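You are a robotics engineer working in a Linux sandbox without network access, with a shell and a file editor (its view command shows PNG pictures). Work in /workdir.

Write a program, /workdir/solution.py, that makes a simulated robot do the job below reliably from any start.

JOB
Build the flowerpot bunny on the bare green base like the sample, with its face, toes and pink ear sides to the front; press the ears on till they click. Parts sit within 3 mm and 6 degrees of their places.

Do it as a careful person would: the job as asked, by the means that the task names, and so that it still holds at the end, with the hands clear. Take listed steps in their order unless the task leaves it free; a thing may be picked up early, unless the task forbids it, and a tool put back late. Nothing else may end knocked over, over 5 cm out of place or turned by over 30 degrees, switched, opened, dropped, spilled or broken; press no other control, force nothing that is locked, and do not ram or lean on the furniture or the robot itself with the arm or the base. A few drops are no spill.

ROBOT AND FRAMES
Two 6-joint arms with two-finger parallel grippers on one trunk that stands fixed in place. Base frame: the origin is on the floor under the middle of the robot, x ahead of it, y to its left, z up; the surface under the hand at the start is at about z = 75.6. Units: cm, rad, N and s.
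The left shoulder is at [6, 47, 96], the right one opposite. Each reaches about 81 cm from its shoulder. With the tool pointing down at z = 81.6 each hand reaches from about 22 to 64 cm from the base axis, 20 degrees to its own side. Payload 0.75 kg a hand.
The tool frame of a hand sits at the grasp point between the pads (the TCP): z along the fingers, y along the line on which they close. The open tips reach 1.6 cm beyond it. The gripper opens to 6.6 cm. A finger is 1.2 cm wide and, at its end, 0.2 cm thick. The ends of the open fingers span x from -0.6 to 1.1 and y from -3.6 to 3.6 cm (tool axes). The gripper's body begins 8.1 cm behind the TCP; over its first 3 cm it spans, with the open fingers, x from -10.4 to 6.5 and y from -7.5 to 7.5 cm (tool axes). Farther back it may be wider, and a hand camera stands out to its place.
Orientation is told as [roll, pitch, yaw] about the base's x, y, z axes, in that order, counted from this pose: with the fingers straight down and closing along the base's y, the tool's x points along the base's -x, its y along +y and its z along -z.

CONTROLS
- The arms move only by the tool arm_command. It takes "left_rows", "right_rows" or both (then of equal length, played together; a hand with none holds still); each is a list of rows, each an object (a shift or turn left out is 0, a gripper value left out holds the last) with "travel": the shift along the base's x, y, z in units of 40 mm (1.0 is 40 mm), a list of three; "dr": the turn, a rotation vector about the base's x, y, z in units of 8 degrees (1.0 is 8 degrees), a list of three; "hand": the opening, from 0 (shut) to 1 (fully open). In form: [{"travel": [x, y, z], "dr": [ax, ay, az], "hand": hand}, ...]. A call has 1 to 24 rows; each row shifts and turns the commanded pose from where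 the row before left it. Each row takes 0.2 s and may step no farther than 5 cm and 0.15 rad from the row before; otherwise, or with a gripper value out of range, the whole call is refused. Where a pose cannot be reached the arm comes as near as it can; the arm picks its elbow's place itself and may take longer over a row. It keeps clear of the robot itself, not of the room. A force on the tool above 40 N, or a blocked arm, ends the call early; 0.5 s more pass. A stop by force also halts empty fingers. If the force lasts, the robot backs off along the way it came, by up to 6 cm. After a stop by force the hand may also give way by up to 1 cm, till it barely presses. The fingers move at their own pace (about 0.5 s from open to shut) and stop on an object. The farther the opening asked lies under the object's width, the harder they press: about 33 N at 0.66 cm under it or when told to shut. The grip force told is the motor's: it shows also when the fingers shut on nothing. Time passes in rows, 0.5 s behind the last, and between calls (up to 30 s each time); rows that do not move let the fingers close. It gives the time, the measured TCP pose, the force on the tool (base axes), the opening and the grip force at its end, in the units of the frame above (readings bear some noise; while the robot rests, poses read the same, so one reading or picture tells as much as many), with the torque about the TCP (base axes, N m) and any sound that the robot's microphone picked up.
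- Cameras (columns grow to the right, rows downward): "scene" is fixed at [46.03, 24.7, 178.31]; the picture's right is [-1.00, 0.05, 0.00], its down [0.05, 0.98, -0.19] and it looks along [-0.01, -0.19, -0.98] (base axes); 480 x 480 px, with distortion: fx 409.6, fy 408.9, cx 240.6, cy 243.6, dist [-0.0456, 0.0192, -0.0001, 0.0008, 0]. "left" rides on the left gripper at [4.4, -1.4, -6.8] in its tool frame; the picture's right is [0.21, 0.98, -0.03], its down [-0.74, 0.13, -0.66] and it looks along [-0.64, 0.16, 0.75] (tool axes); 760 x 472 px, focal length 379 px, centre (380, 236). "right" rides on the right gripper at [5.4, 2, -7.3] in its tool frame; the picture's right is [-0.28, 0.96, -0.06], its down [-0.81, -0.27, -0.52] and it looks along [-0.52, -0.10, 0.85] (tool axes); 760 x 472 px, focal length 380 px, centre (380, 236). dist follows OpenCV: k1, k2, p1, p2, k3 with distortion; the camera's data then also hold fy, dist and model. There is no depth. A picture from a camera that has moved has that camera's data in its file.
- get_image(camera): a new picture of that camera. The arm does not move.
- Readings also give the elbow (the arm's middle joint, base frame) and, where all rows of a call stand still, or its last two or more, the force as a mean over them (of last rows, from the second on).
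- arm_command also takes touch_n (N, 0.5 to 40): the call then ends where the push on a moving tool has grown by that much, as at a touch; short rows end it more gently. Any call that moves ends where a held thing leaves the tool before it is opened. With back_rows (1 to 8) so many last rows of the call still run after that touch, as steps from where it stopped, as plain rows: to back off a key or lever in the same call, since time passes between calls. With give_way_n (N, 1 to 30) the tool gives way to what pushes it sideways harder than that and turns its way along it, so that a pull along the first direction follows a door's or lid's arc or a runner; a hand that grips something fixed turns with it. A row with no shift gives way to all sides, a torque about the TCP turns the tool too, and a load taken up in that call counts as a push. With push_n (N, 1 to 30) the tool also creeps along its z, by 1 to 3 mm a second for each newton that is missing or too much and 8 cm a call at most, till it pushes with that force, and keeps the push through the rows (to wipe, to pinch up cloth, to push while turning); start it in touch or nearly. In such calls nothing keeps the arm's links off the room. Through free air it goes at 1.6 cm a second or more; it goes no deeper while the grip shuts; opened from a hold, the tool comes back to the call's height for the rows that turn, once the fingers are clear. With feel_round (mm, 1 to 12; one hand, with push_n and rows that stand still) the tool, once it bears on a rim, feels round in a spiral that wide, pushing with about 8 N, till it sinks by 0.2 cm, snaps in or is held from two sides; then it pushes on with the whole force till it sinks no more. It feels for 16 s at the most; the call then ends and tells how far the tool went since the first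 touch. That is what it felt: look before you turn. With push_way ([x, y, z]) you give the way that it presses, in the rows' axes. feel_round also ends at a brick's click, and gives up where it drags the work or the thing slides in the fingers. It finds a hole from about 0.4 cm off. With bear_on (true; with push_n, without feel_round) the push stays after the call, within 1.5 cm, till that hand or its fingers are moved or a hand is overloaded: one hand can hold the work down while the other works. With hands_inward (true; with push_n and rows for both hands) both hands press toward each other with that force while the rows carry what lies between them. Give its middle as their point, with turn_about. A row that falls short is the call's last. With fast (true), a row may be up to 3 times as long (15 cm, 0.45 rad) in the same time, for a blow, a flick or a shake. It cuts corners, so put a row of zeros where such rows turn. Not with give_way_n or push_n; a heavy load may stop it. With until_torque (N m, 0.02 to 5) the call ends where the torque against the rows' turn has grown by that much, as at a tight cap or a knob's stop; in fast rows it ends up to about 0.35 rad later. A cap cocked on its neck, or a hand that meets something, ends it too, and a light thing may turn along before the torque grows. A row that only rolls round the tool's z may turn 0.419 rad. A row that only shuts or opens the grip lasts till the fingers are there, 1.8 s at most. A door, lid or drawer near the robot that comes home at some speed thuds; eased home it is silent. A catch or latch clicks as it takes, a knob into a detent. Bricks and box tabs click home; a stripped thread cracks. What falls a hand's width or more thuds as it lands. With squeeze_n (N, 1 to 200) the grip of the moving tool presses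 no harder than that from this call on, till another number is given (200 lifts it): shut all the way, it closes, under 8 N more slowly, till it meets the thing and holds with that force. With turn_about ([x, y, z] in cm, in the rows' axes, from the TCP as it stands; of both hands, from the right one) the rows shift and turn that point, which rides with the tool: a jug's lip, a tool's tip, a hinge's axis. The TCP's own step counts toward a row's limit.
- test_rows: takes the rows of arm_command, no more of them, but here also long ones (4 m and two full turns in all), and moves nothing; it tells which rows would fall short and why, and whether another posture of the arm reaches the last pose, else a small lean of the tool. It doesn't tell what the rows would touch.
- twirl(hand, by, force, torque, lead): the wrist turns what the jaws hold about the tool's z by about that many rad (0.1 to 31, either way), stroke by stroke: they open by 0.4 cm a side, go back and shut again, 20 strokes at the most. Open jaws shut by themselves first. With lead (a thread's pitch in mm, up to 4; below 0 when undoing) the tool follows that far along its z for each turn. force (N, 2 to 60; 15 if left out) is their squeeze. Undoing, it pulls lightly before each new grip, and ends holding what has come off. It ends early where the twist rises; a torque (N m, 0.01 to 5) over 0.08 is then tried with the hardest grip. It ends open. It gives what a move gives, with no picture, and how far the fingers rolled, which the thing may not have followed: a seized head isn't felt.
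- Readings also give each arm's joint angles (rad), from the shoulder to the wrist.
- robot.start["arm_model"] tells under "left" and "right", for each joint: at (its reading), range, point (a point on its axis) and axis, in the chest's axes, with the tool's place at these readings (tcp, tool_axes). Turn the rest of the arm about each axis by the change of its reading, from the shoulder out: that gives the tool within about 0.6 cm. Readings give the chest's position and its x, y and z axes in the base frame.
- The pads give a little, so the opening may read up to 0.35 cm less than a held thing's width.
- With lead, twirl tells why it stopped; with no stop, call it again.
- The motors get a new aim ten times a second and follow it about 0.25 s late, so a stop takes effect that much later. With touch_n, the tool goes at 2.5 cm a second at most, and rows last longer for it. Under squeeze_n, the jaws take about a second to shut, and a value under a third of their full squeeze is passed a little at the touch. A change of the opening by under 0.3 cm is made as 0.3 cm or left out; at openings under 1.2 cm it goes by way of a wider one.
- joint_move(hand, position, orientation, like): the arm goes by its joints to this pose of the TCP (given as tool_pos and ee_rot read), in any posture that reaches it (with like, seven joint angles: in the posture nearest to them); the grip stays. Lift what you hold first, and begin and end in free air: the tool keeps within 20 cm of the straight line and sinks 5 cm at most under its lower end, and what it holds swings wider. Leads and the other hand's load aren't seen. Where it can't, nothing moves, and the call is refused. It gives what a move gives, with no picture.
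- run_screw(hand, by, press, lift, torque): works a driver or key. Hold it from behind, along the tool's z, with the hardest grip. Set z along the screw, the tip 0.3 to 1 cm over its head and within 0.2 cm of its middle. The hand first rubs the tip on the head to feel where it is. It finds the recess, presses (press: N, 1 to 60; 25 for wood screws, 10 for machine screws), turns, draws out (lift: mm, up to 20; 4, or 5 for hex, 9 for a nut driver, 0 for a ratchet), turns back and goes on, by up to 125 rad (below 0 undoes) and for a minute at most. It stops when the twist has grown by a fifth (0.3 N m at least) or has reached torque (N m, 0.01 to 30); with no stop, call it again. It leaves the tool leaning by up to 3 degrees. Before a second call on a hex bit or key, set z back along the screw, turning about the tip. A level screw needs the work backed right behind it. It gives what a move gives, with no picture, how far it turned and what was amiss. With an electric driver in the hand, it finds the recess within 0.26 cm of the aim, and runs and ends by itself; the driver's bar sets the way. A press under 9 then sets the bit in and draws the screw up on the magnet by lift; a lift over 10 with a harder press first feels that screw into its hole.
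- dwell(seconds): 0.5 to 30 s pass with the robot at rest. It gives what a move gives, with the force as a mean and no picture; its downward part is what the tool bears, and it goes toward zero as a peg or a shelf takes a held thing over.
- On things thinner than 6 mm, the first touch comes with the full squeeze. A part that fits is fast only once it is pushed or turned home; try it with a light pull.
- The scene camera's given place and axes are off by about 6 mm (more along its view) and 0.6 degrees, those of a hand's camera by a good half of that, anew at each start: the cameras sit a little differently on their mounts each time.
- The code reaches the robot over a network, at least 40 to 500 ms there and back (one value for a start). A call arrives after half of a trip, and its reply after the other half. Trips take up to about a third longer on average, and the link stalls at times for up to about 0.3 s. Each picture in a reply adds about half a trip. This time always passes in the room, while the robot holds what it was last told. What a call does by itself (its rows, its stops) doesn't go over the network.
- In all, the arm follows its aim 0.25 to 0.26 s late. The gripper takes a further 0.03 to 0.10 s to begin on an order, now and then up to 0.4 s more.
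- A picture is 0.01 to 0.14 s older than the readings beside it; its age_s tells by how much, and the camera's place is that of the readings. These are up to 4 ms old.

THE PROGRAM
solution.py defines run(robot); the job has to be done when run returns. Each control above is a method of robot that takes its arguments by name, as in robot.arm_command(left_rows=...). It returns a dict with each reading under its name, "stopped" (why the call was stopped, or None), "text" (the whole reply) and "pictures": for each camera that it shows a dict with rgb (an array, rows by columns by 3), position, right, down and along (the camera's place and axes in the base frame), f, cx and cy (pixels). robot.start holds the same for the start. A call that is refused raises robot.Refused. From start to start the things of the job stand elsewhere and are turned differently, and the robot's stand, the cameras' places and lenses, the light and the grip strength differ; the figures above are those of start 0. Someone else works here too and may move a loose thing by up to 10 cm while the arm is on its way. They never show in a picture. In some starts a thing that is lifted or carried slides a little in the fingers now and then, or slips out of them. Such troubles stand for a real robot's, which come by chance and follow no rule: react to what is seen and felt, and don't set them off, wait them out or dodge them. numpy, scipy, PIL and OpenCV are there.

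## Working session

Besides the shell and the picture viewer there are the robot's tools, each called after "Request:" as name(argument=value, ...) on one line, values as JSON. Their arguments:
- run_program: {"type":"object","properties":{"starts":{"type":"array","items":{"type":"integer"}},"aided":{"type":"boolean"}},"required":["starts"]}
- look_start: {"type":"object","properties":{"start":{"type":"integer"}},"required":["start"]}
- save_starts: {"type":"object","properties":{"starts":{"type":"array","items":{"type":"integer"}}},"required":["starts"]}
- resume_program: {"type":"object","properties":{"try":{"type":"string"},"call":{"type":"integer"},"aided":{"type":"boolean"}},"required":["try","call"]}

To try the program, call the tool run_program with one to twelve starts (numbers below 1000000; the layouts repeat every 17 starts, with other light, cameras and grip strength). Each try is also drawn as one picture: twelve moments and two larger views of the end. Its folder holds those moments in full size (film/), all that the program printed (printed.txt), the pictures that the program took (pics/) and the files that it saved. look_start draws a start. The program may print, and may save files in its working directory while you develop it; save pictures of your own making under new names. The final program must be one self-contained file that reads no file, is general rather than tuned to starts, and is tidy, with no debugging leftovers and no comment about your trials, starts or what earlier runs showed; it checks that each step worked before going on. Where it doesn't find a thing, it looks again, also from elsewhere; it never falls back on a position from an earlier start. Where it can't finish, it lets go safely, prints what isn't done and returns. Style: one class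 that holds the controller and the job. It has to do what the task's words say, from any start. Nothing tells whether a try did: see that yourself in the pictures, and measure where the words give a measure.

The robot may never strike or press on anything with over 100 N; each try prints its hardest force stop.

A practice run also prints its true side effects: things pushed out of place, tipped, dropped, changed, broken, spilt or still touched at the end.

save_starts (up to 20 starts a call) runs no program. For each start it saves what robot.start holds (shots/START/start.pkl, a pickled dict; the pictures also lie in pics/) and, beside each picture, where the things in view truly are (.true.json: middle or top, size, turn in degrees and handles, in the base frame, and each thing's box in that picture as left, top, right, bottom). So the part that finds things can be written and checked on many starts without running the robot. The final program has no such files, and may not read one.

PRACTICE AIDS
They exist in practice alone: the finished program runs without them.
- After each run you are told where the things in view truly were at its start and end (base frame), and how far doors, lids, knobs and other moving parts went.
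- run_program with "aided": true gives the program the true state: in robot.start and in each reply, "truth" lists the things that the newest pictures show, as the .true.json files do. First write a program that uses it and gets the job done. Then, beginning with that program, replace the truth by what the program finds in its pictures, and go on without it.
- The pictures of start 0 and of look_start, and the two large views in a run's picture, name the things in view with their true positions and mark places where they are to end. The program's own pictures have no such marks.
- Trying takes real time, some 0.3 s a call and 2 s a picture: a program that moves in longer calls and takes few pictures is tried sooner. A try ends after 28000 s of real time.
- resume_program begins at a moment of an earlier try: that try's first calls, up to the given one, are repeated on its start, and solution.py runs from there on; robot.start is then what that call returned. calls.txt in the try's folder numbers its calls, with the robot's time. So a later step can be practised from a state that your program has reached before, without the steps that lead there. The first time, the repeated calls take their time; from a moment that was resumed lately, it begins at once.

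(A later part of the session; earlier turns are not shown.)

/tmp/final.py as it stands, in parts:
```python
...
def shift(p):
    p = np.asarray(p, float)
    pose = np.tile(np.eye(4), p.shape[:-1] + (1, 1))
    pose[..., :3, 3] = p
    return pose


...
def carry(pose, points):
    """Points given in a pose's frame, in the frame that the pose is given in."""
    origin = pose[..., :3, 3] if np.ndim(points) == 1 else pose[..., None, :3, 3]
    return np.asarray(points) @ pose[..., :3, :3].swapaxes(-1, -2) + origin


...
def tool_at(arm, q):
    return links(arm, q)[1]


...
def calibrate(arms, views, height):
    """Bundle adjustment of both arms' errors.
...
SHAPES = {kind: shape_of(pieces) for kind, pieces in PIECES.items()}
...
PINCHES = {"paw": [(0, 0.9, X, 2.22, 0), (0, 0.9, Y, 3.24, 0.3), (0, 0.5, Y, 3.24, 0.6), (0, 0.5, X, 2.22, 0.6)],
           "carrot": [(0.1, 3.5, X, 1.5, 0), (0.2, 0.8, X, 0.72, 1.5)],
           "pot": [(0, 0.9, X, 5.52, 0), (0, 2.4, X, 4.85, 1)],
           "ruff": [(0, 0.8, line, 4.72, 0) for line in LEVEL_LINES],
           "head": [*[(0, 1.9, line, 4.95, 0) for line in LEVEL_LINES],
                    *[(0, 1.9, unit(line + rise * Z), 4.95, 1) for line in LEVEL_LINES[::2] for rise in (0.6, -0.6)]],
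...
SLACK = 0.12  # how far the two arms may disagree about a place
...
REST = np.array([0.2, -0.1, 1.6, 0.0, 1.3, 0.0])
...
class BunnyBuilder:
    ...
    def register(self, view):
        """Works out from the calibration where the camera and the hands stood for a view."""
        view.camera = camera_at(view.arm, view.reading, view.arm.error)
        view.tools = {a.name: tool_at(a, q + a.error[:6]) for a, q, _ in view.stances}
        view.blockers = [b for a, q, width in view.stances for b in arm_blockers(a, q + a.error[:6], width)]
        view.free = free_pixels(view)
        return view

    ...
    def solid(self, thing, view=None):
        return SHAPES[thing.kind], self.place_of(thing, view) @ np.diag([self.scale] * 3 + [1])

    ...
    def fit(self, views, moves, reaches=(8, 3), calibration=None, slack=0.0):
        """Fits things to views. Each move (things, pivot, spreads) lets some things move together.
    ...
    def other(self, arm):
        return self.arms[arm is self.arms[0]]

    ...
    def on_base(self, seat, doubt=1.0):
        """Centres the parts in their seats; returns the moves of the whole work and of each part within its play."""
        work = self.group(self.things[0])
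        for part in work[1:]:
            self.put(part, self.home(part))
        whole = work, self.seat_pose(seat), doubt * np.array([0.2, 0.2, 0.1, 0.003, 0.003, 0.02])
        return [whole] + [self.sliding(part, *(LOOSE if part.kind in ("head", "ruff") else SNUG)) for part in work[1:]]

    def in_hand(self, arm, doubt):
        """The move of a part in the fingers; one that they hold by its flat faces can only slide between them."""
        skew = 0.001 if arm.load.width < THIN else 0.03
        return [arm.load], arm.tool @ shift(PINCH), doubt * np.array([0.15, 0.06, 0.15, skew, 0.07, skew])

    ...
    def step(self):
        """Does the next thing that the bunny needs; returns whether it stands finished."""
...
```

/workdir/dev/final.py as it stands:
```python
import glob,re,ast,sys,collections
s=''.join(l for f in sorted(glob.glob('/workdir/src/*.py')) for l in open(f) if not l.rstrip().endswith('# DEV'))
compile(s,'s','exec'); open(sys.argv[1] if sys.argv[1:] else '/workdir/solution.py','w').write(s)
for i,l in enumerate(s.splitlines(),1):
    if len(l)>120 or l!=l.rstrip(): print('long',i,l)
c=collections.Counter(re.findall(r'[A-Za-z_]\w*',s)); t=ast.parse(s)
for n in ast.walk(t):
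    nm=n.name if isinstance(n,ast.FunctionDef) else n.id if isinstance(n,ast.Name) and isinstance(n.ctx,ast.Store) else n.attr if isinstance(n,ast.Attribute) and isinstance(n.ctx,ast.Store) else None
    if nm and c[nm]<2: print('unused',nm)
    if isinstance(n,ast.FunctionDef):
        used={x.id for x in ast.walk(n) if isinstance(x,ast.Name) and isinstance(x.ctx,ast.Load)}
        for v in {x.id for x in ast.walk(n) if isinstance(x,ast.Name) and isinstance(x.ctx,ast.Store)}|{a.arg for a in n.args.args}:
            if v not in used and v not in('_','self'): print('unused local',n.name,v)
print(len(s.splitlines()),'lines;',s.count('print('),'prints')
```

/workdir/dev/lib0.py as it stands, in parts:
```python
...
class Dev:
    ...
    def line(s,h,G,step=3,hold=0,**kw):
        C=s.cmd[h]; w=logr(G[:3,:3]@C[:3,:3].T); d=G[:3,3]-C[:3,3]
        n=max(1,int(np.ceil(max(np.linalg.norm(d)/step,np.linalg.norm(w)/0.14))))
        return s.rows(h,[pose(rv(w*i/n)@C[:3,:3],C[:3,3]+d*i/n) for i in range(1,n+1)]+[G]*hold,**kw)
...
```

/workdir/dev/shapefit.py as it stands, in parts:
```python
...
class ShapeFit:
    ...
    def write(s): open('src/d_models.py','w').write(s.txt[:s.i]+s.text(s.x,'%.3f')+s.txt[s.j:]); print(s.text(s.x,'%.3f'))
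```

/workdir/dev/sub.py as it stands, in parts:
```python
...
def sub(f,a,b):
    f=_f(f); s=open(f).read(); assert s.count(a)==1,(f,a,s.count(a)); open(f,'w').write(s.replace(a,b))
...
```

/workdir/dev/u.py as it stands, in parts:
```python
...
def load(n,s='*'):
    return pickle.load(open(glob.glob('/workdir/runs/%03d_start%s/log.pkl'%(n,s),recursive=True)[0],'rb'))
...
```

```bash
cd /workdir && cat src/r_job.py
```

```text
    # ------------------------------------------------------------ checking the work

    def seated(self, kind):
        return next((part for part in self.things if part.kind == kind and part.seat is not None), None)

    def seat_pose(self, seat):
        """Where a part belongs: an ear on the head as that stands, any other part on the base."""
        kind, place = SEATS[seat]
        head = self.seated("head")
        if kind == "ear" and head:
            return head.pose @ shift((place - SEATS[head.seat][1]) * self.scale)
        return self.things[0].pose @ shift(np.multiply(place, self.scale))

    def twist(self, part):
        return yaw_of(inverse(self.seat_pose(part.seat)) @ part.pose)

    def skew(self, part):
        """The turn that is to be taken out of a part for it and its ears, if any, to face the front best."""
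        twists = [0] + [self.twist(ear) for ear in self.group(part)[1:]]
        return self.twist(part) + (min(twists) + max(twists)) / 2

    def home(self, part):
        return self.seat_pose(part.seat) @ about(Z, self.twist(part))

    def is_free(self, part):
        """Whether a seated part could be taken off again."""
        return not part.clicked and (part.kind in ("paw", "carrot", "ear") or part is self.group(self.things[0])[-1])

    def on_base(self, seat, doubt=1.0):
        """Centres the parts in their seats; returns the moves of the whole work and of each part within its play."""
        work = self.group(self.things[0])
        for part in work[1:]:
            self.put(part, self.home(part))
        whole = work, self.seat_pose(seat), doubt * np.array([0.2, 0.2, 0.1, 0.003, 0.003, 0.02])
        return [whole] + [self.sliding(part, *(LOOSE if part.kind in ("head", "ruff") else SNUG)) for part in work[1:]]

    def in_hand(self, arm, doubt):
        """The move of a part in the fingers; one that they hold by its flat faces can only slide between them."""
        skew = 0.001 if arm.load.width < THIN else 0.03
        return [arm.load], arm.tool @ shift(PINCH), doubt * np.array([0.15, 0.06, 0.15, skew, 0.07, skew])

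    def confirm(self, arm, thing, spread):
        """Sharpens the pose of a thing, which has to be about where it is thought to be."""
        view, before = self.snap(arm), thing.pose
        lines = self.refit(thing, [view], lambda doubt: self.sliding(thing, spread * doubt, 0.05 * doubt, 0.07, 0.01))
        self.show('confirm', lines, thing)  # DEV
        stayed = norm(thing.pose[:3, 3] - before[:3, 3]) < 0.3
        if refuted(lines, self.group(thing), 0.2 if stayed else 0.3):
            self.put(thing, before)
            raise Setback(f"the {thing.kind} is not where it was")
        if thing.kind in MARKS:
            self.check_front(thing, [view])

    def check_front(self, thing, views):
        """Makes sure that a thing does not face the other way than it is thought to."""
        before, shown = thing.pose, []
        for pose in before @ about(Z, [0, np.pi]):
            thing.pose = pose
            lines = self.fit(views, [([thing], pose, 0)], (3,), slack=SLACK * (len(views) - 1))
            shown.append(evidence(lines) + self.paint_shown(thing, views))
        print('  front', np.round(shown, 1))  # DEV
        if shown[1] > shown[0] + 15:
            raise Setback(f"the {thing.kind} faces the other way")
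        thing.pose = before

    def check_hold(self, arm, *watchers):
        """Finds how a part sits in the fingers, in which it may have slid; returns the views that showed it."""
        views = [self.snap(eye) for eye in (arm, *watchers)]
        if not self.holds(arm):
            raise Setback(f"the {arm.load.kind} has slipped out of the fingers")
        believed, trials = self.place_of(arm.load), []
        for sink, handicap in ((0, 0), (1.5, 0.15), (3, 0.15)):
            arm.load.pose = inverse(arm.tool) @ shift(-sink * Z) @ believed
            lines = self.refit(arm.load, views, lambda doubt: self.in_hand(arm, doubt), SLACK * len(watchers))
            self.show('held', lines, arm.load)  # DEV
            trials.append((support(lines) - handicap, arm.load.pose))
            if not refuted(lines, [arm.load], 0.2 + handicap):
                break
        arm.load.pose = max(trials, key=lambda trial: trial[0])[1]
        return views

    def holds(self, arm):
        return arm.load and arm.width > arm.load.width / 2 and arm.squeeze > 3

    def sits_well(self, part, views):
        """Fits a seated part freely and tells whether it is home; the carrot alone can come to lean in its hole."""
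        lean, limit = (0.06, 0.04) if part.kind == "carrot" else (0.02, 0.1)
        spreads = np.array([0.1, 0.1, 0.2, lean, lean, 0.05])
        lines = self.refit(part, views, lambda doubt: (self.group(part), part.pose, doubt * spreads))
        miss = step_between(self.home(part), part.pose)
        print('  sits', part.kind, '%.2f' % support(lines, part), miss[:5].round(2), 'twist %.1f' % np.degrees(self.twist(part)))  # DEV
        return not refuted(lines, [part], 0.18) and norm(miss[:3]) < 0.3 and norm(miss[3:]) < limit

    def inspect(self, seat, parts):
        """Measures with both cameras how the work stands, and makes sure that some parts sit in their places."""
        views = [self.snap(arm) for arm in self.arms]
        lines = self.fit(views, self.on_base(seat), (12, 5, 3, 3), slack=SLACK)
        self.show('seated', lines, parts[0])  # DEV
        if refuted(lines, self.group(self.things[0]), 0.2):
            raise Setback("the base is not where it was")
        for part in parts:
            before = part.pose
            if not self.sits_well(part, views) and self.is_free(part):
                raise Setback(f"the {part.kind} does not sit in its place")
            self.put(part, before)

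    # ------------------------------------------------------------ handling the parts

    def grasp(self, plan):
        """Shuts a hand on a thing; returns the pose that the thing then has relative to the tool."""
        arm, thing = plan.arm, plan.thing
        whole = thing if thing.seat is None else self.things[0]
        approach = inverse(thing.pose) @ plan.tool
        top = carry(self.solid(thing)[1], SHAPES[thing.kind].points)[:, 2].max()
        clear = top - carry(plan.tool, PINCH)[2] + 1.2
        self.travel(arm, joints_for(arm, self.above(arm, plan.tool, clear + 2)))
        self.confirm(arm, whole, 0.3)
        self.set_fingers(arm, plan.width + 1.0)
        self.creep(arm, shift(clear * Z) @ thing.pose @ approach, 0.15)
        self.confirm(arm, whole, 0.1)
        self.creep(arm, shift(0.5 * Z) @ thing.pose @ approach)
        self.glide(arm, thing.pose @ approach)
        print('  at', (arm.tool - thing.pose @ approach)[:3, 3].round(2))  # DEV
        self.set_fingers(arm, 0, squeeze_n=40 if thing.kind == "ear" else 20)
        print('  width', arm.width, plan.width)  # DEV
        if abs(arm.width - plan.width) > 0.55:
            self.set_fingers(arm, max(arm.width, plan.width) + 1.0)
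            raise Setback(f"the grip on the {thing.kind} missed")
        slip = carry(inverse(arm.tool) @ thing.pose @ approach, PINCH) - PINCH
        return shift(slip * [1, 0, 1]) @ inverse(plan.grip)

    def pick(self, plan):
        arm, thing = plan.arm, plan.thing
        thing.pose, thing.hand, thing.width, arm.load = self.grasp(plan), arm, arm.width, thing
        self.glide(arm, self.above(arm, arm.tool, 3))
        self.check_hold(arm)

    def release(self, arm):
        """Opens a hand as far as the things beside it allow, and takes it away."""
        if arm.load:
            arm.load.pose, arm.load.hand, arm.load = self.place_of(arm.load), None, None
        between = self.nearest(carry(arm.tool, PINCH))
        self.set_fingers(arm, min(arm.width + np.array([0.5, 0.7, 1.0, 1.4]),
                                  key=lambda width: self.cramp(arm.tool, hand_balls(arm, width), between) - width))
        print('  released', between and between.kind, arm.width)  # DEV
        self.glide(arm, self.above(arm, arm.tool, 4, OPEN))
        self.land(arm)
        self.set_fingers(arm, OPEN)

    def put_down(self, arm, pose):
        thing = arm.load
        self.travel(arm, joints_for(arm, self.above(arm, pose @ inverse(thing.pose), 3)))
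        self.check_hold(arm)
        self.creep(arm, shift(0.7 * Z) @ pose @ inverse(thing.pose), 0.2)
        self.glide(arm, shift(-0.2 * Z) @ pose @ inverse(thing.pose), 0.4)
        print('  at', (self.place_of(thing) - pose)[:3, 3].round(2))  # DEV
        self.release(arm)
        thing.pose = pose
        self.confirm(arm, thing, 0.4)

    def lay_aside(self, arm):
        """Puts what a hand holds on the table, on whichever side is handiest."""
        poses = self.stopovers(arm.load, True)
        costs = self.grip_cost(arm, poses @ inverse(arm.load.pose), arm.load.width, arm.load) - 2 * poses[:, 2, 2]
        if costs.min(initial=np.inf) > 200:
            raise Setback(f"there is no place to put the {arm.load.kind} down")
        self.put_down(arm, poses[costs.argmin()])

    # ------------------------------------------------------------ seating the parts

    def over(self, arm, height):
        """The tool pose that holds a part some height above the seat that it is bound for."""
        return shift(height * Z) @ self.seat_pose(arm.load.goal) @ arm.load.spin @ inverse(arm.load.pose)

    def mouth(self, arm):
        """The point, on the tool, at which a held part's hole or pin begins to fit closely."""
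        clear, entry = ENTRIES[arm.load.kind]
        return carry(arm.load.pose, (clear - entry) * self.scale * Z)

    def offset(self, arm):
        return carry(arm.tool, self.mouth(arm)) - carry(self.over(arm, 0), self.mouth(arm))

    def watch(self, watcher, marks, other_tools, frontal):
        """Brings a camera to where it will see some marks past the other hand, and checks the base from there."""
        other_q = joints_for(self.other(watcher), np.array(other_tools))
        q = self.viewpoint(watcher, marks, other_q, -frontal * self.things[0].pose[:3, 1])
        if q is None:
            raise Setback(f"the {watcher.name} camera has no view of the work")
        self.travel(watcher, q)
        self.confirm(watcher, self.things[0], 0.2)

    def sight(self, arm, doubt):
        """Measures a held part against the work with both cameras; returns their views."""
        before = self.offset(arm)  # DEV
        views = self.check_hold(arm, self.other(arm))
        lines = self.fit(views, [self.in_hand(arm, doubt), *self.on_base(arm.load.goal, doubt)], (12, 5, 3, 3), slack=SLACK)
        self.show('sight', lines, arm.load)  # DEV
        print('  offset', before.round(2), self.offset(arm).round(2), np.degrees(step_between(self.over(arm, 0), arm.tool)[3:]).round(1))  # DEV
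        for subjects in (self.group(self.things[0]), [arm.load]):
            if refuted(lines, subjects, 0.2):
                raise Setback(f"the {subjects[0].kind} is not where it should be")
        return views

    def thread(self, arm):
        """Starts a held part on its peg or in its hole while the other hand's camera watches."""
        part = arm.load
        clear, entry = np.multiply(ENTRIES[part.kind], self.scale)
        peg = carry(self.seat_pose(part.goal), clear * Z)
        self.watch(self.other(arm), [(peg, self.nearest(peg)), (peg + 2 * Z, part)],
                   [self.over(arm, height) for height in (clear + 1.5, 0, clear + 5)],
                   {"ear": 2.5, "head": 1.5}.get(part.kind, 0))
        self.travel(arm, joints_for(arm, self.above(arm, self.over(arm, clear), 3)))
        self.check_hold(arm)
        self.creep(arm, self.over(arm, clear + 1.5), 0.2)
        views = self.sight(arm, 1.0)
        if part.kind in MARKS:
            self.check_front(part, views)
        for radius in np.linspace(0.17, 0.3, 6) - 0.05 * (part.kind == "ear"):
            self.creep(arm, self.over(arm, entry + 0.5), 0.15, self.mouth(arm))
            self.sight(arm, 0.7)
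            self.creep(arm, self.over(arm, entry + 0.3), 0.08, self.mouth(arm))
            self.wiggle(arm, self.over(arm, entry - 0.7), 0.8, radius)
            print('  down', (self.offset(arm) - entry * Z).round(2), self.reply[arm.name + '_contact_force'])  # DEV
            if self.offset(arm)[2] < entry - 0.4:
                return
            self.sight(arm, 0.5)  # DEV
            self.glide(arm, shift(0.8 * Z) @ arm.tool)
        raise Setback(f"the {part.kind} does not go on")

    def line_up(self, arm, q):
        """Swivels the head by its peg into line with a held ear; returns the side shift that keeps it so under a push."""
        aside, force = np.zeros(3), 0
        for attempt in range(40):
            self.sight(arm, 0.5)
            seat = self.seat_pose(arm.load.goal)
            twist = yaw_of(inverse(seat) @ self.place_of(arm.load))
            if abs(twist) < min(0.028 + 0.003 * attempt, 0.055) + 0.015 * (force > 0):
                force += 2
            elif force:
                force = 0
            else:
                lever = seat[:3, 3] - self.seated("head").pose[:3, 3]
                aside = aside + np.cross(Z, lever) * np.clip(0.7 * twist + 0.012 * np.sign(twist), -0.08, 0.08)
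            if force > 4 or arm.load.clicked:
                return aside
            if norm(aside) > 0.65:
                break
            self.bear(arm, q, self.mouth(arm), force, aside)
        return None

    def click_on(self, arm):
        """Presses a held ear ever harder till it clicks, provided that the head can be lined up with it."""
        q = arm.q
        aside = self.line_up(arm, q)
        for force in (7, 10, 13, 16, 20, 24, 28):
            if aside is not None and not arm.load.clicked and self.offset(arm)[2] > -0.45:
                self.bear(arm, q, self.mouth(arm), force, aside)
        self.relax(arm)

    def is_fast(self, arm):
        """Pulls lightly at a held ear and tells whether the head comes along."""
        head, low = self.seated("head"), arm.tool
        self.glide(arm, shift(0.5 * Z) @ low)
        self.sits_well(head, self.check_hold(arm, self.other(arm)))
        fast = step_between(self.home(head), head.pose)[2] > 0.15 > self.offset(arm)[2]
        print('  PULL', step_between(self.home(head), head.pose).round(2), self.offset(arm).round(2))  # DEV
        self.glide(arm, low)
        self.put(head, self.home(head))
        return fast

    def leave_seated(self, arm):
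        part = arm.load
        print('  home', self.offset(arm).round(2), self.reply[arm.name + '_contact_force'])  # DEV
        part.pose, part.seat, part.hand, arm.load = self.seat_pose(part.goal) @ part.spin, part.goal, None, None
        self.release(arm)
        self.inspect(part.seat, [part])

    def insert(self, arm, seat, pose):
        arm.load.goal, arm.load.spin = seat, inverse(self.seat_pose(seat)) @ pose
        self.thread(arm)
        if arm.load.kind == "ear":
            self.click_on(arm)
        else:
            depth = -0.08 if arm.load.kind == "carrot" else 0.4
            self.wiggle(arm, self.over(arm, -depth), self.offset(arm)[2] + depth, 0.08)
            self.relax(arm)
        if self.offset(arm)[2] > 0.8:
            raise Setback(f"the {arm.load.kind} sticks on its way down")
        self.leave_seated(arm)

    def take_in_seat(self, part):
        """Shuts a hand, with room to straighten it, on a seated part; returns the arm and the part's pose on its tool."""
        grips, widths, drawbacks = grips_for(part.kind, self.scale)
        tools = part.pose @ about(Z, [0, np.clip(-self.skew(part), -0.7, 0.7)])[:, None] @ grips
        costs = [self.grip_cost(arm, tools, widths, part).sum(0) for arm in self.arms] + drawbacks
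        side, grip = np.unravel_index((costs + self.random.uniform(0, 0.2, costs.shape)).argmin(), costs.shape)
        print('PLAN in seat', part.kind, np.degrees(self.twist(part)).round(1), costs[side, grip].round(2))  # DEV
        if costs[side, grip] > 50:
            raise Setback(f"no hand gets at the {part.kind} in its seat")
        plan = Record(arm=self.arms[side], thing=part, tool=tools[0, grip], grip=grips[grip], width=widths[grip])
        marks = [(point, part) for point in carry(self.solid(part)[1], MARKS[part.kind][2])]
        self.watch(self.other(plan.arm), marks, [*tools[:, grip], shift(8 * Z) @ plan.tool], 2.5)
        return plan.arm, self.grasp(plan)

    def press_again(self, ear):
        """Presses an ear once more with a new grip; since a click can go unheard, a silent one is tried by a pull."""
        arm, ear.pose = self.take_in_seat(ear)
        ear.seat, ear.hand, ear.width, arm.load = None, arm, arm.width, ear
        self.click_on(arm)
        ear.clicked = ear.clicked or self.is_fast(arm)
        self.leave_seated(arm)
        if not ear.clicked:
            raise Setback("the ear does not click")

    def true_up(self, head):
        """Takes the head where it sits and turns its face to the front."""
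        arm, _ = self.take_in_seat(head)
        for limit in (0.7, 0.1, 0.1):
            self.inspect(head.seat, [head])
            if abs(self.skew(head)) > 0.015:
                hold = inverse(arm.tool) @ head.pose
                self.glide(arm, head.pose @ about(Z, np.clip(-self.skew(head), -limit, limit)) @ inverse(hold))
                self.put(head, arm.tool @ hold)
        self.release(arm)
        self.inspect(head.seat, [head])

    # ------------------------------------------------------------ the job

    def survey(self):
        """Postures from which a hand's camera overlooks the table, a little different each time."""
        return [*SURVEY + self.random.uniform(-0.05, 0.05, SURVEY.shape) * [1, 0.4, 0.4, 1, 1, 2], REST]

    def first_look(self):
        views = []
        for arm in self.arms:
            self.follow(arm, list(joint_steps(arm, arm.q, REST, 3.5)))
        for arm in self.arms:
            for q in self.survey():
                self.follow(arm, [*joint_steps(arm, arm.q, q, 3.5), q])
                self.land(arm)
                views.append(self.snap(arm))
        self.take_stock(views)
        self.complete(views)

    def back_off(self):
        for arm in self.arms:
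            if arm.load and arm.load.clicked:
                self.leave_seated(arm)
            elif self.holds(arm):
                self.glide(arm, self.above(arm, arm.tool, 2))
                self.check_hold(arm)
            elif arm.load or arm.width < OPEN - 0.3 or arm.tool[2, 3] < self.table + 20:
                self.release(arm)

    def look_again(self):
        """Backs the hands off and surveys the table anew with those that are free."""
        self.back_off()
        free, views = [arm for arm in self.arms if not arm.load], []
        for arm in free:
            self.travel(arm, REST)
        for arm in free:
            for q in self.survey():
                if self.route(arm, q)[0] < 10:
                    self.travel(arm, q)
                    views.append(self.snap(arm))
        self.review(views)

    def last_look(self):
        """Checks the finished bunny from the front."""
        parts = self.group(self.things[0])[1:]
        for arm in self.arms:
            self.watch(arm, [(self.middle_of(part), part) for part in parts], [self.other(arm).tool], 2.5)
        self.inspect(self.seated("ruff").seat, parts)

    def advance(self, seat):
        """Takes a part one leg of its way: into its seat, or to a bare spot for a better grip."""
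        kind = SEATS[seat][0]
        loose = [arm.load for arm in self.arms if arm.load] or [t for t in self.things if t.kind == kind and t.seat is None]
        if not loose:
            raise Setback(f"no loose {kind} is in sight")
        if loose[0].kind != kind:
            return self.lay_aside(loose[0].hand)
        plan = min((self.plan(thing, seat) for thing in loose), key=lambda plan: plan.cost)
        thing = plan.thing
        print('PLAN', seat, kind, plan.arm.name, round(plan.cost, 2))  # DEV
        thing.failures += 1
        if not thing.hand:
            if plan.cost > (50 if thing.failures < 3 else 170):
                raise Setback(f"no grip gets the {kind} to its seat")
            self.pick(plan)
        final = plan.left == 0
        costs = self.grip_cost(thing.hand, plan.poses @ inverse(thing.pose), thing.width, thing, final)
        costs = costs * np.where(final, 2, 1) + plan.left + 20 * final * (thing.failures % 4 == 0)
        if costs.min() > 100:
            self.lay_aside(thing.hand)
        elif final[costs.argmin()]:
            self.insert(thing.hand, seat, plan.poses[costs.argmin()])
        else:
            self.put_down(thing.hand, plan.poses[costs.argmin()])
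        thing.failures -= thing.failures % 4 > 0

    def empty_seats(self):
        return [seat for seat in range(len(SEATS)) if all(t.seat != seat for t in self.things)]

    def head_askew(self):
        head = self.seated("head")
        return head and abs(self.skew(head)) > (0.04 if len(self.group(head)) == 3 else 0.2)

    def loose_ears(self):
        return [t for t in self.things if t.kind == "ear" and t.seat is not None and not t.clicked]

    def step(self):
        """Does the next thing that the bunny needs; returns whether it stands finished."""
        hands_free = not any(arm.load for arm in self.arms)
        if not self.things:
            self.first_look()
        elif self.loose_ears() and hands_free:
            self.press_again(self.loose_ears()[0])
        elif self.head_askew() and hands_free:
            self.true_up(self.seated("head"))
        elif self.empty_seats():
            self.advance(self.empty_seats()[0])
        else:
            self.last_look()
            return not self.head_askew()
        return False

    def wind_up(self):
        """Puts down whatever is held, takes the hands away and tells what is not done."""
        for _ in range(4):
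            try:
                self.back_off()
                for arm in self.arms:
                    if arm.load:
                        self.lay_aside(arm)
                    self.travel(arm, REST)
                break
            except (Setback, self.robot.Refused) as setback:
                print(f"Setback: {setback}")
        undone = [f"the {SEATS[seat][0]} is not in its seat" for seat in self.empty_seats()]
        undone += ["an ear has not clicked"] * len(self.loose_ears()) + ["the head is askew"] * bool(self.head_askew())
        print("Not done: " + "; ".join(undone) if undone else "The bunny is built.")

    def work(self):
        unsure, setbacks = False, 0
        for _ in range(MOST_STEPS):
            self.checkpoint()  # DEV
            try:
                if unsure and self.things:
                    self.look_again()
                elif self.step():
                    break
                unsure = False
            except (Setback, self.robot.Refused) as setback:
                print(f"Setback: {setback}")
                unsure, setbacks = True, setbacks + 1
                if setbacks > MOST_SETBACKS:
                    break
        self.wind_up()


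def run(robot):
    BunnyBuilder(robot).work()
```

```bash
cd /workdir && sed -n 205,229p src/e_vision.py; echo ------; sed -n 60,145p src/m_motion.py; echo ------; sed -n 40,47p src/o_survey.py; echo ...; sed -n 105,115p src/o_survey.py; echo ...; sed -n 258,300p src/o_survey.py; echo -----; sed -n 98,108p src/p_planning.py; echo ...; sed -n 136,152p src/p_planning.py
```

```text
    """How well a shape's outline lies on edges of its paint, for each of many shifts of the pose."""
    spacing = view.focal * shape.radii.max() / norm(pose[:3, 3] - view.camera[:3, 3]) / 5
    line = outline(view, shape, pose, [], spacing)
    unlike = norm(line.looks[:, :1] - PALETTE[:, 0])
    paints = np.where(line.rim & (unlike.min(1) < 0.04), unlike.argmin(1), -1)
    lens = np.array([[view.focal, 0, view.centre[0] + 1], [0, view.focal, view.centre[1] + 1], [0, 0, 2]])
    lens = lens @ view.camera[:3, :3].T
    total = np.full(len(offsets), 0.15 * 4)
    for paint in set(paints) - {-1}:
        layers, mine = rim_map(view, paint), paints == paint
        rays = np.float32(lens @ (line.points[mine] - view.camera[:3, 3]).T)[..., None] + np.float32(lens @ offsets.T)[:, None]
        column, row = (rays[:2] / np.maximum(rays[2], 1)).astype(np.int32)
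        ways = (line.across[mine] @ COMPASS.T).argmax(1)[:, None]
        total += layers.take(np.ravel_multi_index((ways, row, column), layers.shape, "clip")).sum(0) / 255
    return total / (np.count_nonzero(paints >= 0) + 4)


def depth_outside(shape, points):
    return np.min([(points @ hull.planes[:, :3].T + hull.planes[:, 3]).max(-1) for hull in shape.hulls], 0)


def resting(kind, rest, scale):
    """The pose of a thing that lies over the origin, on the plane z = 0."""
    points = carry(turn(rest), SHAPES[kind].points * scale)
    return shift(-np.r_[(points.min(0) + points.max(0))[:2] / 2, points[:, 2].min()]) @ turn(rest)
------
            q = np.array(reply[arm.name + "_joint angles"])[JOINTS]
            miss = reply[arm.name + "_tool_pos"] - tool_at(arm.plain, q)[:3, 3]
            arm.q = q + np.linalg.pinv(jacobian(arm, q)[:3]) @ miss + arm.error[:6]
            arm.tool = tool_at(arm, arm.q)
            arm.width, arm.squeeze = reply[arm.name + "_grip_width"], reply[arm.name + "_finger_force"]

    def command(self, arm, rows, **options):
        """Plays some rows; returns what cut them short, if anything, after which the commanded pose is unknown."""
        self.take_in(self.robot.arm_command(**{arm.name + "_rows": rows}, **options))
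        trouble = self.reply["stopped"] or next((v for k, v in self.reply.items() if "out of reach" in k), None)
        if trouble:
            arm.landings = 0
        return trouble

    def follow(self, arm, path, brace=0, heading=None):
        """Drives through a list of true joint angles, leading each joint by its sag, its stiction and a brace."""
        if not arm.landings:
            arm.aim = shift(0.4 * Z) @ tool_at(arm.plain, arm.q - arm.error[:6])
            arm.landings = 1
        rows = []
        for before, q in zip([arm.q, *path], path):
            moving = abs(q - before) > 7e-4
            arm.heading = np.where(moving, np.sign(q - before), arm.heading) if heading is None else heading
            aim = tool_at(arm.plain, q - arm.error[:6] + lead(arm, q, arm.heading) + brace)
            step = step_between(arm.aim, aim)
            count = int(max(norm(step[:3]) / 4.9, norm(step[3:]) / 0.148)) + 1
            rows += [{"travel": (step[:3] / count / 4).tolist(), "dr": np.degrees(step[3:] / count / 8).tolist()}] * count
            arm.aim = aim
        for first in range(0, len(rows), 24):
            trouble = self.command(arm, rows[first:first + 24])
            if trouble:
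                raise Setback(f"the {arm.name} arm was held up: {trouble}")

    def land(self, arm):
        """Corrects the belief about the commanded pose, which a stop resets, from where the arm rests in free air."""
        implied = tool_at(arm.plain, arm.q - arm.error[:6] + lead(arm, arm.q, arm.heading))
        arm.aim = nudge(arm.aim, step_between(arm.aim, implied) / min(arm.landings, 5))
        arm.landings += 1

    def glide(self, arm, goal, stride=1.5):
        """Moves the tool straight to a pose."""
        step = step_between(arm.tool, goal)
        count = int(max(norm(step[:3]) / stride, norm(step[3:]) / 0.08)) + 1
        path = joints_for(arm, nudge(arm.tool, np.outer(np.arange(1, count + 1) / count, step)))
        if abs(np.diff([arm.q, *path], axis=0)).max() > 1:
            raise Setback(f"the {arm.name} arm cannot reach straight on")
        self.follow(arm, [*path, path[-1]][:2 * count - 1])

    def creep(self, arm, goal, tolerance=0.12, point=PINCH):
        """Glides to a pose in free air, a few times if need be, learning the joints' sag, till a tool point is there."""
        nearest = np.inf
        for attempt in range(5):
            self.glide(arm, goal)
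            miss = norm((carry(arm.tool, point) - carry(goal, point)) * [1, 1, 0.5])
            nearest = min(nearest, miss)
            if nearest > 0.4 and attempt > 1 or miss > 0.4 and attempt == 4:
                raise Setback(f"the {arm.name} hand does not get to its place")
            self.land(arm)
            if miss < tolerance * (1 + attempt / 4):
                break
        print('  creep', attempt + 1, miss.round(2))  # DEV

    def wiggle(self, arm, goal, height, radius):
        """Lowers the tool from a height onto a pose in a widening spiral, so that a part finds its peg or hole."""
        share = np.linspace(0, 1, 21)
        offsets = carry(about(Z, 5 * np.pi * share + self.random.uniform(0, 2 * np.pi)), radius * X)
        offsets *= np.r_[0.3 + 0.7 * share[:-1], 0][:, None]
        self.follow(arm, list(joints_for(arm, shift(offsets + np.outer(height * (1 - share ** 0.6), Z)) @ goal)))

    def bear(self, arm, q, point, force, aside):
        """Keeps a posture, held by its stiction, while a tool point bears down and the wrist alone shifts it aside."""
        places = carry(tool_at(arm, q + 1e-5 * np.eye(7, 6)), point)
        slopes = (places[:6] - places[6]) / 1e-5
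        brace = -force * slopes[:, 2] / STIFFNESS
        brace[3:5] += np.linalg.lstsq(slopes[3:5].T, aside, rcond=0.1)[0]
        self.follow(arm, [q, q], brace, heading=np.eye(6)[1] * (force > 0))
        print('  BEAR', force, np.round(aside, 3), (carry(arm.tool, point) - places[6]).round(3), self.reply[arm.name + '_contact_force'])  # DEV

    def relax(self, arm):
        self.bear(arm, arm.q, PINCH, 0, np.zeros(3))

    def set_fingers(self, arm, width, **options):
        rows = [{"hand": float(np.clip(width / OPEN, 0, 1))}, {}]
        if self.command(arm, rows, **options):
            self.command(arm, rows, **options)

------
        return carry(self.place_of(thing), (points.min(0) + points.max(0)) / 2 * self.scale)

    def group(self, thing):
        """A thing with the parts that sit on it."""
        riders = {"base": PINCHES, "head": ["ear"]}.get(thing.kind, [])
        return [thing] + sorted((t for t in self.things if t.seat is not None and t.kind in riders), key=lambda t: t.seat)

    def put(self, thing, pose):
...
                found += [(score[i], tile + offsets[i], start) for i in peaks]
            found = sorted(found, key=lambda entry: -entry[0])[:600]
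        for view in views:
            view.rims.clear()
        tried = []
        for score, place, start in found:
            thing = Record(kind=kind, pose=shift(place) @ start, hand=None, seat=None, goal=None, clicked=False, failures=0)
            thing.score = score  # DEV
            middle = self.middle_of(thing)
            if sum(norm(middle - other) < 1.5 for other in tried) < 2 and self.stands_apart(thing):
                tried.append(middle)
...
        view.rgb, view.blockers = np.mean([view.rgb for view in views], 0).astype(np.uint8), []
        jaws = Record(kind="jaws", pose=np.eye(4), hand=arm)
        self.fit([view], [([jaws], view.camera, [0.3] * 3 + [0.002] * 3)], (70, 40, 15, 5, 3))
        arm.error[6:12] = step_between(arm.bracket, inverse(jaws.pose) @ nudge(arm.bracket, arm.error[6:12]))
        print('jaws', arm.error[6:12].round(3))  # DEV

    def take_stock(self, views):
        """Calibrates the arms on the survey's views and finds the things in them."""
        self.things, self.scale = [], 1.0
        for arm in self.arms:
            self.seat_camera(arm, [view for view in views if view.arm is arm])
        self.table, self.tabletop, self.doubt = calibrate(self.arms, [self.register(view) for view in views], self.table)
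        self.scale = 1.02
        for view in views:
            self.register(view)
        for kinds, rise in ((["base"], 0.3), (["sample", "holder", "head", "pot", "ruff", "carrot", "paw"], 0.1)):
            for kind in kinds:
                self.find(kind, views, self.lying(kind, self.table)[0], AREA, 1 + (kind == "paw"), (rise, 0.003))
            if not self.things:
                raise Setback("the bare base is not in sight")
            self.level(views)
        self.things = [t for t in self.things if t.merit > SURE or t.kind not in PINCHES]
        self.bare = self.bare_spots(views)

    def bare_spots(self, views):
        """Spots between the things where the table shows nothing else, as (x, y, distance from all that is odd)."""
        spans = [np.arange(a, b, 0.5) for a, b in zip(*AREA)]
        cells = grid(*spans, [self.table])
        tints = []
        for view in views:
            seen = np.where(view.free[..., None], tint(cv2.blur(view.rgb, (5, 5)) * view.arm.balance), np.nan)
            tints.append(cv2.remap(seen, np.float32(project(view, cells)).reshape(len(spans[0]), -1, 2), None,
                                   cv2.INTER_NEAREST, borderValue=[np.nan] * 3).reshape(-1, 3))
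        tints = np.sort(tints, 0)
        tints = np.nan_to_num(np.take_along_axis(tints, np.isfinite(tints).sum(0)[None] // 2, 0)[0], nan=9)
        corners = np.vstack([self.tabletop, *[carry(self.solid(t)[1], SHAPES[t.kind].points)[:, :2] for t in self.things]])
        inset = -(np.c_[cells[:, :2], np.ones(len(cells))] @ ConvexHull(corners).equations.T).max(1)
        open_table = np.hstack([self.room_at(some) for some in np.array_split(cells, 8)]) > 2.5
        odd = open_table & (norm(tints - np.median(tints[open_table & (inset > 0)], 0)) > 0.17)
        clear = np.minimum(0.5 * ndimage.distance_transform_edt(~odd.reshape(len(spans[0]), -1)).ravel(), inset + 2.5)
        self.chart = tints.reshape(len(spans[0]), -1, 3), clear.reshape(len(spans[0]), -1)  # DEV
        return np.c_[cells[:, :2], clear][clear > 4.5]

-----
            [-np.pi, 0.3, -np.pi, 14, -0.45, -0.3], [np.pi, 1.12, np.pi, 34, 0.45, 0.15], (count, 6)).T
        cameras = (shift(target) @ about(Z, swing) @ about(Y, np.pi - dip) @ shift(-np.outer(distance, Z))
                   @ about(Z, roll) @ turn(np.c_[down, -right, 0 * down]))
        tools = cameras @ inverse(nudge(arm.bracket, arm.error[6:12]))
        q = joints_for(arm, tools)
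        mate = self.other(arm)
        sights = np.broadcast_arrays(cameras[:, :3, 3] - target, (tool_at(mate, other_q[0]) @ mate.bracket)[:3, 3] - target)
        known = sum((np.eye(3) - unit(s)[:, None] * unit(s)[..., None]) / np.maximum(norm(s), 15)[:, None, None] ** 2
                    for s in sights) + np.diag([1e-5, 1e-5, 1.5e-3])
        cost = np.sqrt(np.linalg.inv(known).trace(axis1=1, axis2=2)) / 15 + 0.2 * strain(q) + 0.05 * norm(q - arm.q)
        cost -= np.maximum(unit(sights[0]) @ front, -0.7 * unit(sights[0]) @ front)
...
        heights = least + np.arange(0, 10, 0.5)
        tools = shift(np.outer(heights, Z)) @ tool
        cost = self.cramp(tools, self.travel_balls(arm, 1.6, width), None) + 0.05 * heights
        return tools[np.argmin(cost + np.minimum(0.1 * strain(joints_for(arm, tools)), 1e3))]

    def route(self, arm, goal):
        """The cheapest of some ways through joint space, as its cost and its corners."""
        lift, balls = np.array([0, -1, 0.3, 0, 0.3, 0]), self.travel_balls(arm, 2.5)
        ways = [[]] + [[arm.q + h * lift, goal + h * lift] for h in (0.08, 0.16, 0.26, 0.38, 0.5)]
        ways += [[arm.q + h * lift, (arm.q + goal + REST) / 3 + 0.3 * lift + self.random.normal(0, 0.2, 6), goal + h * lift]
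                 for h in np.linspace(0, 0.4, 12)]
        priced = []
        for way in ways:
            corners = np.array([arm.q, *way, goal])
            q = np.vstack([arm.q] + [joint_steps(arm, a, b, 1.5) for a, b in zip(corners, corners[1:])])
            tight = self.cramp(tool_at(arm, q), balls, None) + self.clash(arm, q, self.other(arm).q)
            escaping = np.logical_and.accumulate(np.diff(tight) < 0)
```

```bash
cd /workdir && cp -r src dev/src_036pre && cat > dev/e16.py <<'EOF'
exec(open('/workdir/dev/sub.py').read())
sub('e_','''        rays = np.float32(lens @ (line.points[mine] - view.camera[:3, 3]).T)[..., None] + np.float32(lens @ offsets.T)[:, None]
''','''        rays = np.float32(lens @ (line.points[mine] - view.camera[:3, 3]).T)[..., None] + shifts
''')
sub('e_','''    total = np.full(len(offsets), 0.15 * 4)
''','''    shifts = np.float32(lens @ offsets.T)[:, None]
    total = np.full(len(offsets), 0.15 * 4)
''')
sub('m_','''            rows += [{"travel": (step[:3] / count / 4).tolist(), "dr": np.degrees(step[3:] / count / 8).tolist()}] * count
''','''            row = {"travel": (step[:3] / count / 4).tolist(), "dr": np.degrees(step[3:] / count / 8).tolist()}
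            rows += [row] * count
''')
sub('m_','"""Glides to a pose in free air, a few times if need be, learning the joints\' sag, till a tool point is there."""',
 '"""Glides to a pose in free air, again if need be, learning the joints\' sag, till a tool point is there."""')
sub('o_','''        riders = {"base": PINCHES, "head": ["ear"]}.get(thing.kind, [])
        return [thing] + sorted((t for t in self.things if t.seat is not None and t.kind in riders), key=lambda t: t.seat)
''','''        kinds = {"base": PINCHES, "head": ["ear"]}.get(thing.kind, [])
        riders = [t for t in self.things if t.seat is not None and t.kind in kinds]
        return [thing] + sorted(riders, key=lambda rider: rider.seat)
''')
sub('o_','''            thing = Record(kind=kind, pose=shift(place) @ start, hand=None, seat=None, goal=None, clicked=False, failures=0)
''','''            thing = Record(kind=kind, pose=shift(place) @ start,
                           hand=None, seat=None, goal=None, clicked=False, failures=0)
''')
sub('o_','''        self.table, self.tabletop, self.doubt = calibrate(self.arms, [self.register(view) for view in views], self.table)
''','''        views = [self.register(view) for view in views]
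        self.table, self.tabletop, self.doubt = calibrate(self.arms, views, self.table)
''')
sub('o_','''        corners = np.vstack([self.tabletop, *[carry(self.solid(t)[1], SHAPES[t.kind].points)[:, :2] for t in self.things]])
''','''        footprints = [carry(self.solid(t)[1], SHAPES[t.kind].points)[:, :2] for t in self.things]
        corners = np.vstack([self.tabletop, *footprints])
''')
sub('p_','''        mate = self.other(arm)
        sights = np.broadcast_arrays(cameras[:, :3, 3] - target, (tool_at(mate, other_q[0]) @ mate.bracket)[:3, 3] - target)
''','''        mate = self.other(arm)
        other_camera = tool_at(mate, other_q[0]) @ mate.bracket
        sights = np.broadcast_arrays(cameras[:, :3, 3] - target, other_camera[:3, 3] - target)
''')
sub('p_','''        ways += [[arm.q + h * lift, (arm.q + goal + REST) / 3 + 0.3 * lift + self.random.normal(0, 0.2, 6), goal + h * lift]
''','''        detour = (arm.q + goal + REST) / 3 + 0.3 * lift
        ways += [[arm.q + h * lift, detour + self.random.normal(0, 0.2, 6), goal + h * lift]
''')
sub('r_','''        lines = self.fit(views, [self.in_hand(arm, doubt), *self.on_base(arm.load.goal, doubt)], (12, 5, 3, 3), slack=SLACK)
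''','''        moves = [self.in_hand(arm, doubt), *self.on_base(arm.load.goal, doubt)]
        lines = self.fit(views, moves, (12, 5, 3, 3), slack=SLACK)
''')
sub('r_','"""Swivels the head by its peg into line with a held ear; returns the side shift that keeps it so under a push."""',
 '"""Swivels the head by its peg into line with a held ear; returns the side shift that keeps it so."""')
sub('r_','"""Shuts a hand, with room to straighten it, on a seated part; returns the arm and the part\'s pose on its tool."""',
 '"""Grips a seated part, with room to straighten it; returns the arm and the part\'s pose on its tool."""')
sub('r_','''        loose = [arm.load for arm in self.arms if arm.load] or [t for t in self.things if t.kind == kind and t.seat is None]
''','''        held = [arm.load for arm in self.arms if arm.load]
        loose = held or [t for t in self.things if t.kind == kind and t.seat is None]
''')
s=open('/workdir/src/r_job.py').read()
s=s.replace('except (Setback, self.robot.Refused) as setback','except (Setback, ValueError, self.robot.Refused) as setback')
open('/workdir/src/r_job.py','w').write(s)
EOF
python3 dev/e16.py && grep -n "def register" -A12 src/n_seeing.py && python3 dev/final.py /tmp/final.py && cat dev/mk.py dev/wrap.py dev/score.py
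```

```text
10:    def register(self, view):
11-        """Works out from the calibration where the camera and the hands stood for a view."""
12-        view.camera = camera_at(view.arm, view.reading, view.arm.error)
13-        view.tools = {a.name: tool_at(a, q + a.error[:6]) for a, q, _ in view.stances}
14-        view.blockers = [b for a, q, width in view.stances for b in arm_blockers(a, q + a.error[:6], width)]
15-        view.free = free_pixels(view)
16-        return view
17-
18-    def snap(self, arm):
19-        return self.view_of(arm, self.robot.get_image(camera=arm.name)["pictures"][arm.name])
20-
21-    def place_of(self, thing, view=None):
22-        """A thing's pose in the room; that of a held thing is kept relative to the tool."""
unused __init__
1865 lines; 3 prints
# python3 dev/mk.py [run start call]... : builds the logging version into solution.py
import sys,glob,base64,zlib,os,re
s=''.join(open(f).read() for f in sorted(glob.glob('/workdir/src/*.py')))+open('/workdir/dev/wrap.py').read()
r=[]; A=list(map(int,sys.argv[1:]))
for n,st,c in zip(A[::3],A[1::3],A[2::3]):
    d='/workdir/runs/%03d_start%d/'%(n,st); t=None
    import pickle
    L=pickle.load(open(d+'log.pkl','rb')); c0=min(int(f.split('_')[-1][:-4]) for f in glob.glob(d+'ck_*'))
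    t=[x[2]['time'] for x in L[:c-c0+1] if 'time' in x[2]][-1]
    r.append((c,base64.b64encode(zlib.compress(open(d+'ck_%d.pkl'%c,'rb').read())).decode(),t))
s+='_RESUME=%r\n'%(r,)
if os.environ.get('EXTRA'): s+=open(os.environ['EXTRA']).read()
compile(s,'s','exec'); open('/workdir/solution.py','w').write(s)


# ---- dev wrapper
import pickle as _pk, time as _tm, traceback as _tb
np.set_printoptions(suppress=True, linewidth=200, legacy='1.25')
class _Log:
    def __init__(s,r): s._r=r; s.start=r.start; s.Refused=r.Refused; s.log=[('start',{},r.start)]; s.base=0
    def __getattr__(s,n):
        def f(**kw):
            r=getattr(s._r,n)(**kw); c={k:v for k,v in r.items() if k!='pictures'}
            c['pictures']={k:{a:b for a,b in p.items() if a!='rgb'} for k,p in (r.get('pictures') or {}).items()}
            s.log.append((n,kw,c))
            for k,v in r.items():
                if 'sound' in k or 'hear' in k: print('  SOUND',k,v)
            return r
        return f
_support=support
def support(lines,thing=None,view=None): return _support([a for a in lines if (thing is None or a.thing is thing) and view in (None,a.view)])
_fits=[]
def _n(b): return b.robot.base+len(b.robot.log)-1
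def _state(b): return _pk.dumps({k:v for k,v in vars(b).items() if k not in('robot','chart','reply','views','total')})
_fit=BunnyBuilder.fit; _snap=BunnyBuilder.snap
def _snap2(b,arm):
    v=_snap(b,arm); v.call=len(b.robot.log)-1; return v
def _fit2(b,views,moves,*a,**k):
    b._before={id(t):t.pose for g,_,_ in moves for t in g}; _fit2.last=(views,moves,a); return _fit(b,views,moves,*a,**k)
def _show(b,tag,lines,thing):
    views,moves,a=_fit2.last; d=step_between(b._before[id(thing)],thing.pose)
    print(' ',_n(b),tag,thing.kind,'support',[round(support(lines,thing,i),2) for i in range(len(views))],'all %.2f'%support(lines),'moved',d[:3].round(2),np.degrees(d[3:]).round(1))
    st={k:v for k,v in vars(b).items() if k not in('robot','chart','reply','views','total','bare')}
    _fits.append((_n(b),tag,_pk.dumps((st,thing,[Record(call=v.call,arm=v.arm,stances=v.stances) for v in views],moves,a,[(t,b._before[id(t)]) for g,_,_ in moves for t in g]))))
def _checkpoint(b):
    print('CHECKPOINT',_n(b),'t',b.reply.get('time')); open('ck_%d.pkl'%_n(b),'wb').write(_state(b))
BunnyBuilder.fit=_fit2; BunnyBuilder.show=_show; BunnyBuilder.checkpoint=_checkpoint; BunnyBuilder.snap=_snap2
def run(robot):
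    r=_Log(robot); t=_tm.time()
    try:
        if r.start['time']>0:
            import base64,zlib
            R=min(_RESUME,key=lambda e:abs(e[2]-r.start['time']))
            b=object.__new__(BunnyBuilder); vars(b).update(_pk.loads(zlib.decompress(base64.b64decode(R[1])))); b.robot=r; r.base=R[0]
            for x in b.things: x.goal=getattr(x,'goal',x.seat)
            b.take_in(r.start)
        else: b=BunnyBuilder(r)
        b.work()
    except (Exception,SystemExit): print(_tb.format_exc()[-700:])
    finally: _pk.dump(r.log,open('log.pkl','wb')); _pk.dump(_fits,open('fits.pkl','wb')); print('wall %.0f cpu %.0f'%(_tm.time()-t,_tm.process_time()))
_out=open('out.txt','w'); _print=print
def print(*a):
    _print(*a,file=_out,flush=True)
    if str(a[0])[:1] not in ' ' and not str(a[0]).startswith(('find','CHECK','PLAN','jaws','cal')): _print(*a)
# final truth of aided runs relative to the base
exec(open('dev/env.py').read())
for d in sorted(glob.glob('runs/%03d_start*'%int(sys.argv[1]))):
    if not os.path.exists(d+"/log.pkl"): continue
    s=int(d.split('start')[1]); L=load2(int(sys.argv[1]),s,False); o=[]
    for n,k,r in L[::-1]:
        T=[t for t in r.get('truth') or [] if t['name'] in NAMES]; B=[t for t in T if NAMES[t['name']]=='base']
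        if B and n=='get_image': break
    F=inverse(shift([*B[0]['centre'][:2],B[0]['foot_top_z'][0]])@about(Z,np.radians(B[0]['yaw']))); sc=(B[0]['foot_top_z'][1]-B[0]['foot_top_z'][0])/9.234
    for kind,at in SEATS:
        c=[(carry(F,[*t['centre'][:2],t['foot_top_z'][0]])-np.array(at)*sc,t) for t in T if NAMES[t['name']]==kind]
        if not c: o.append(kind+'?'); continue
        e,t=min(c,key=lambda a:norm(a[0])); o.append('%s %.2f/%d'%(kind[:3],norm(e),t.get('tilt',0))+('' if kind in ROUND_KINDS else '/y%d'%((t['yaw']-B[0]['yaw']+180)%360-180)))
    print(s,*o)
```

```bash
cd /workdir && python3 dev/final.py && cp solution.py dev/solution_036.py && rm -rf dev/src_036 && cp -r src dev/src_036 && grep -n "truth\|DEV\|open(" solution.py; df -h /workdir | tail -1
```

```text
unused __init__
1865 lines; 3 prints
/dev/vda        252G   15G   67G  18% /
```

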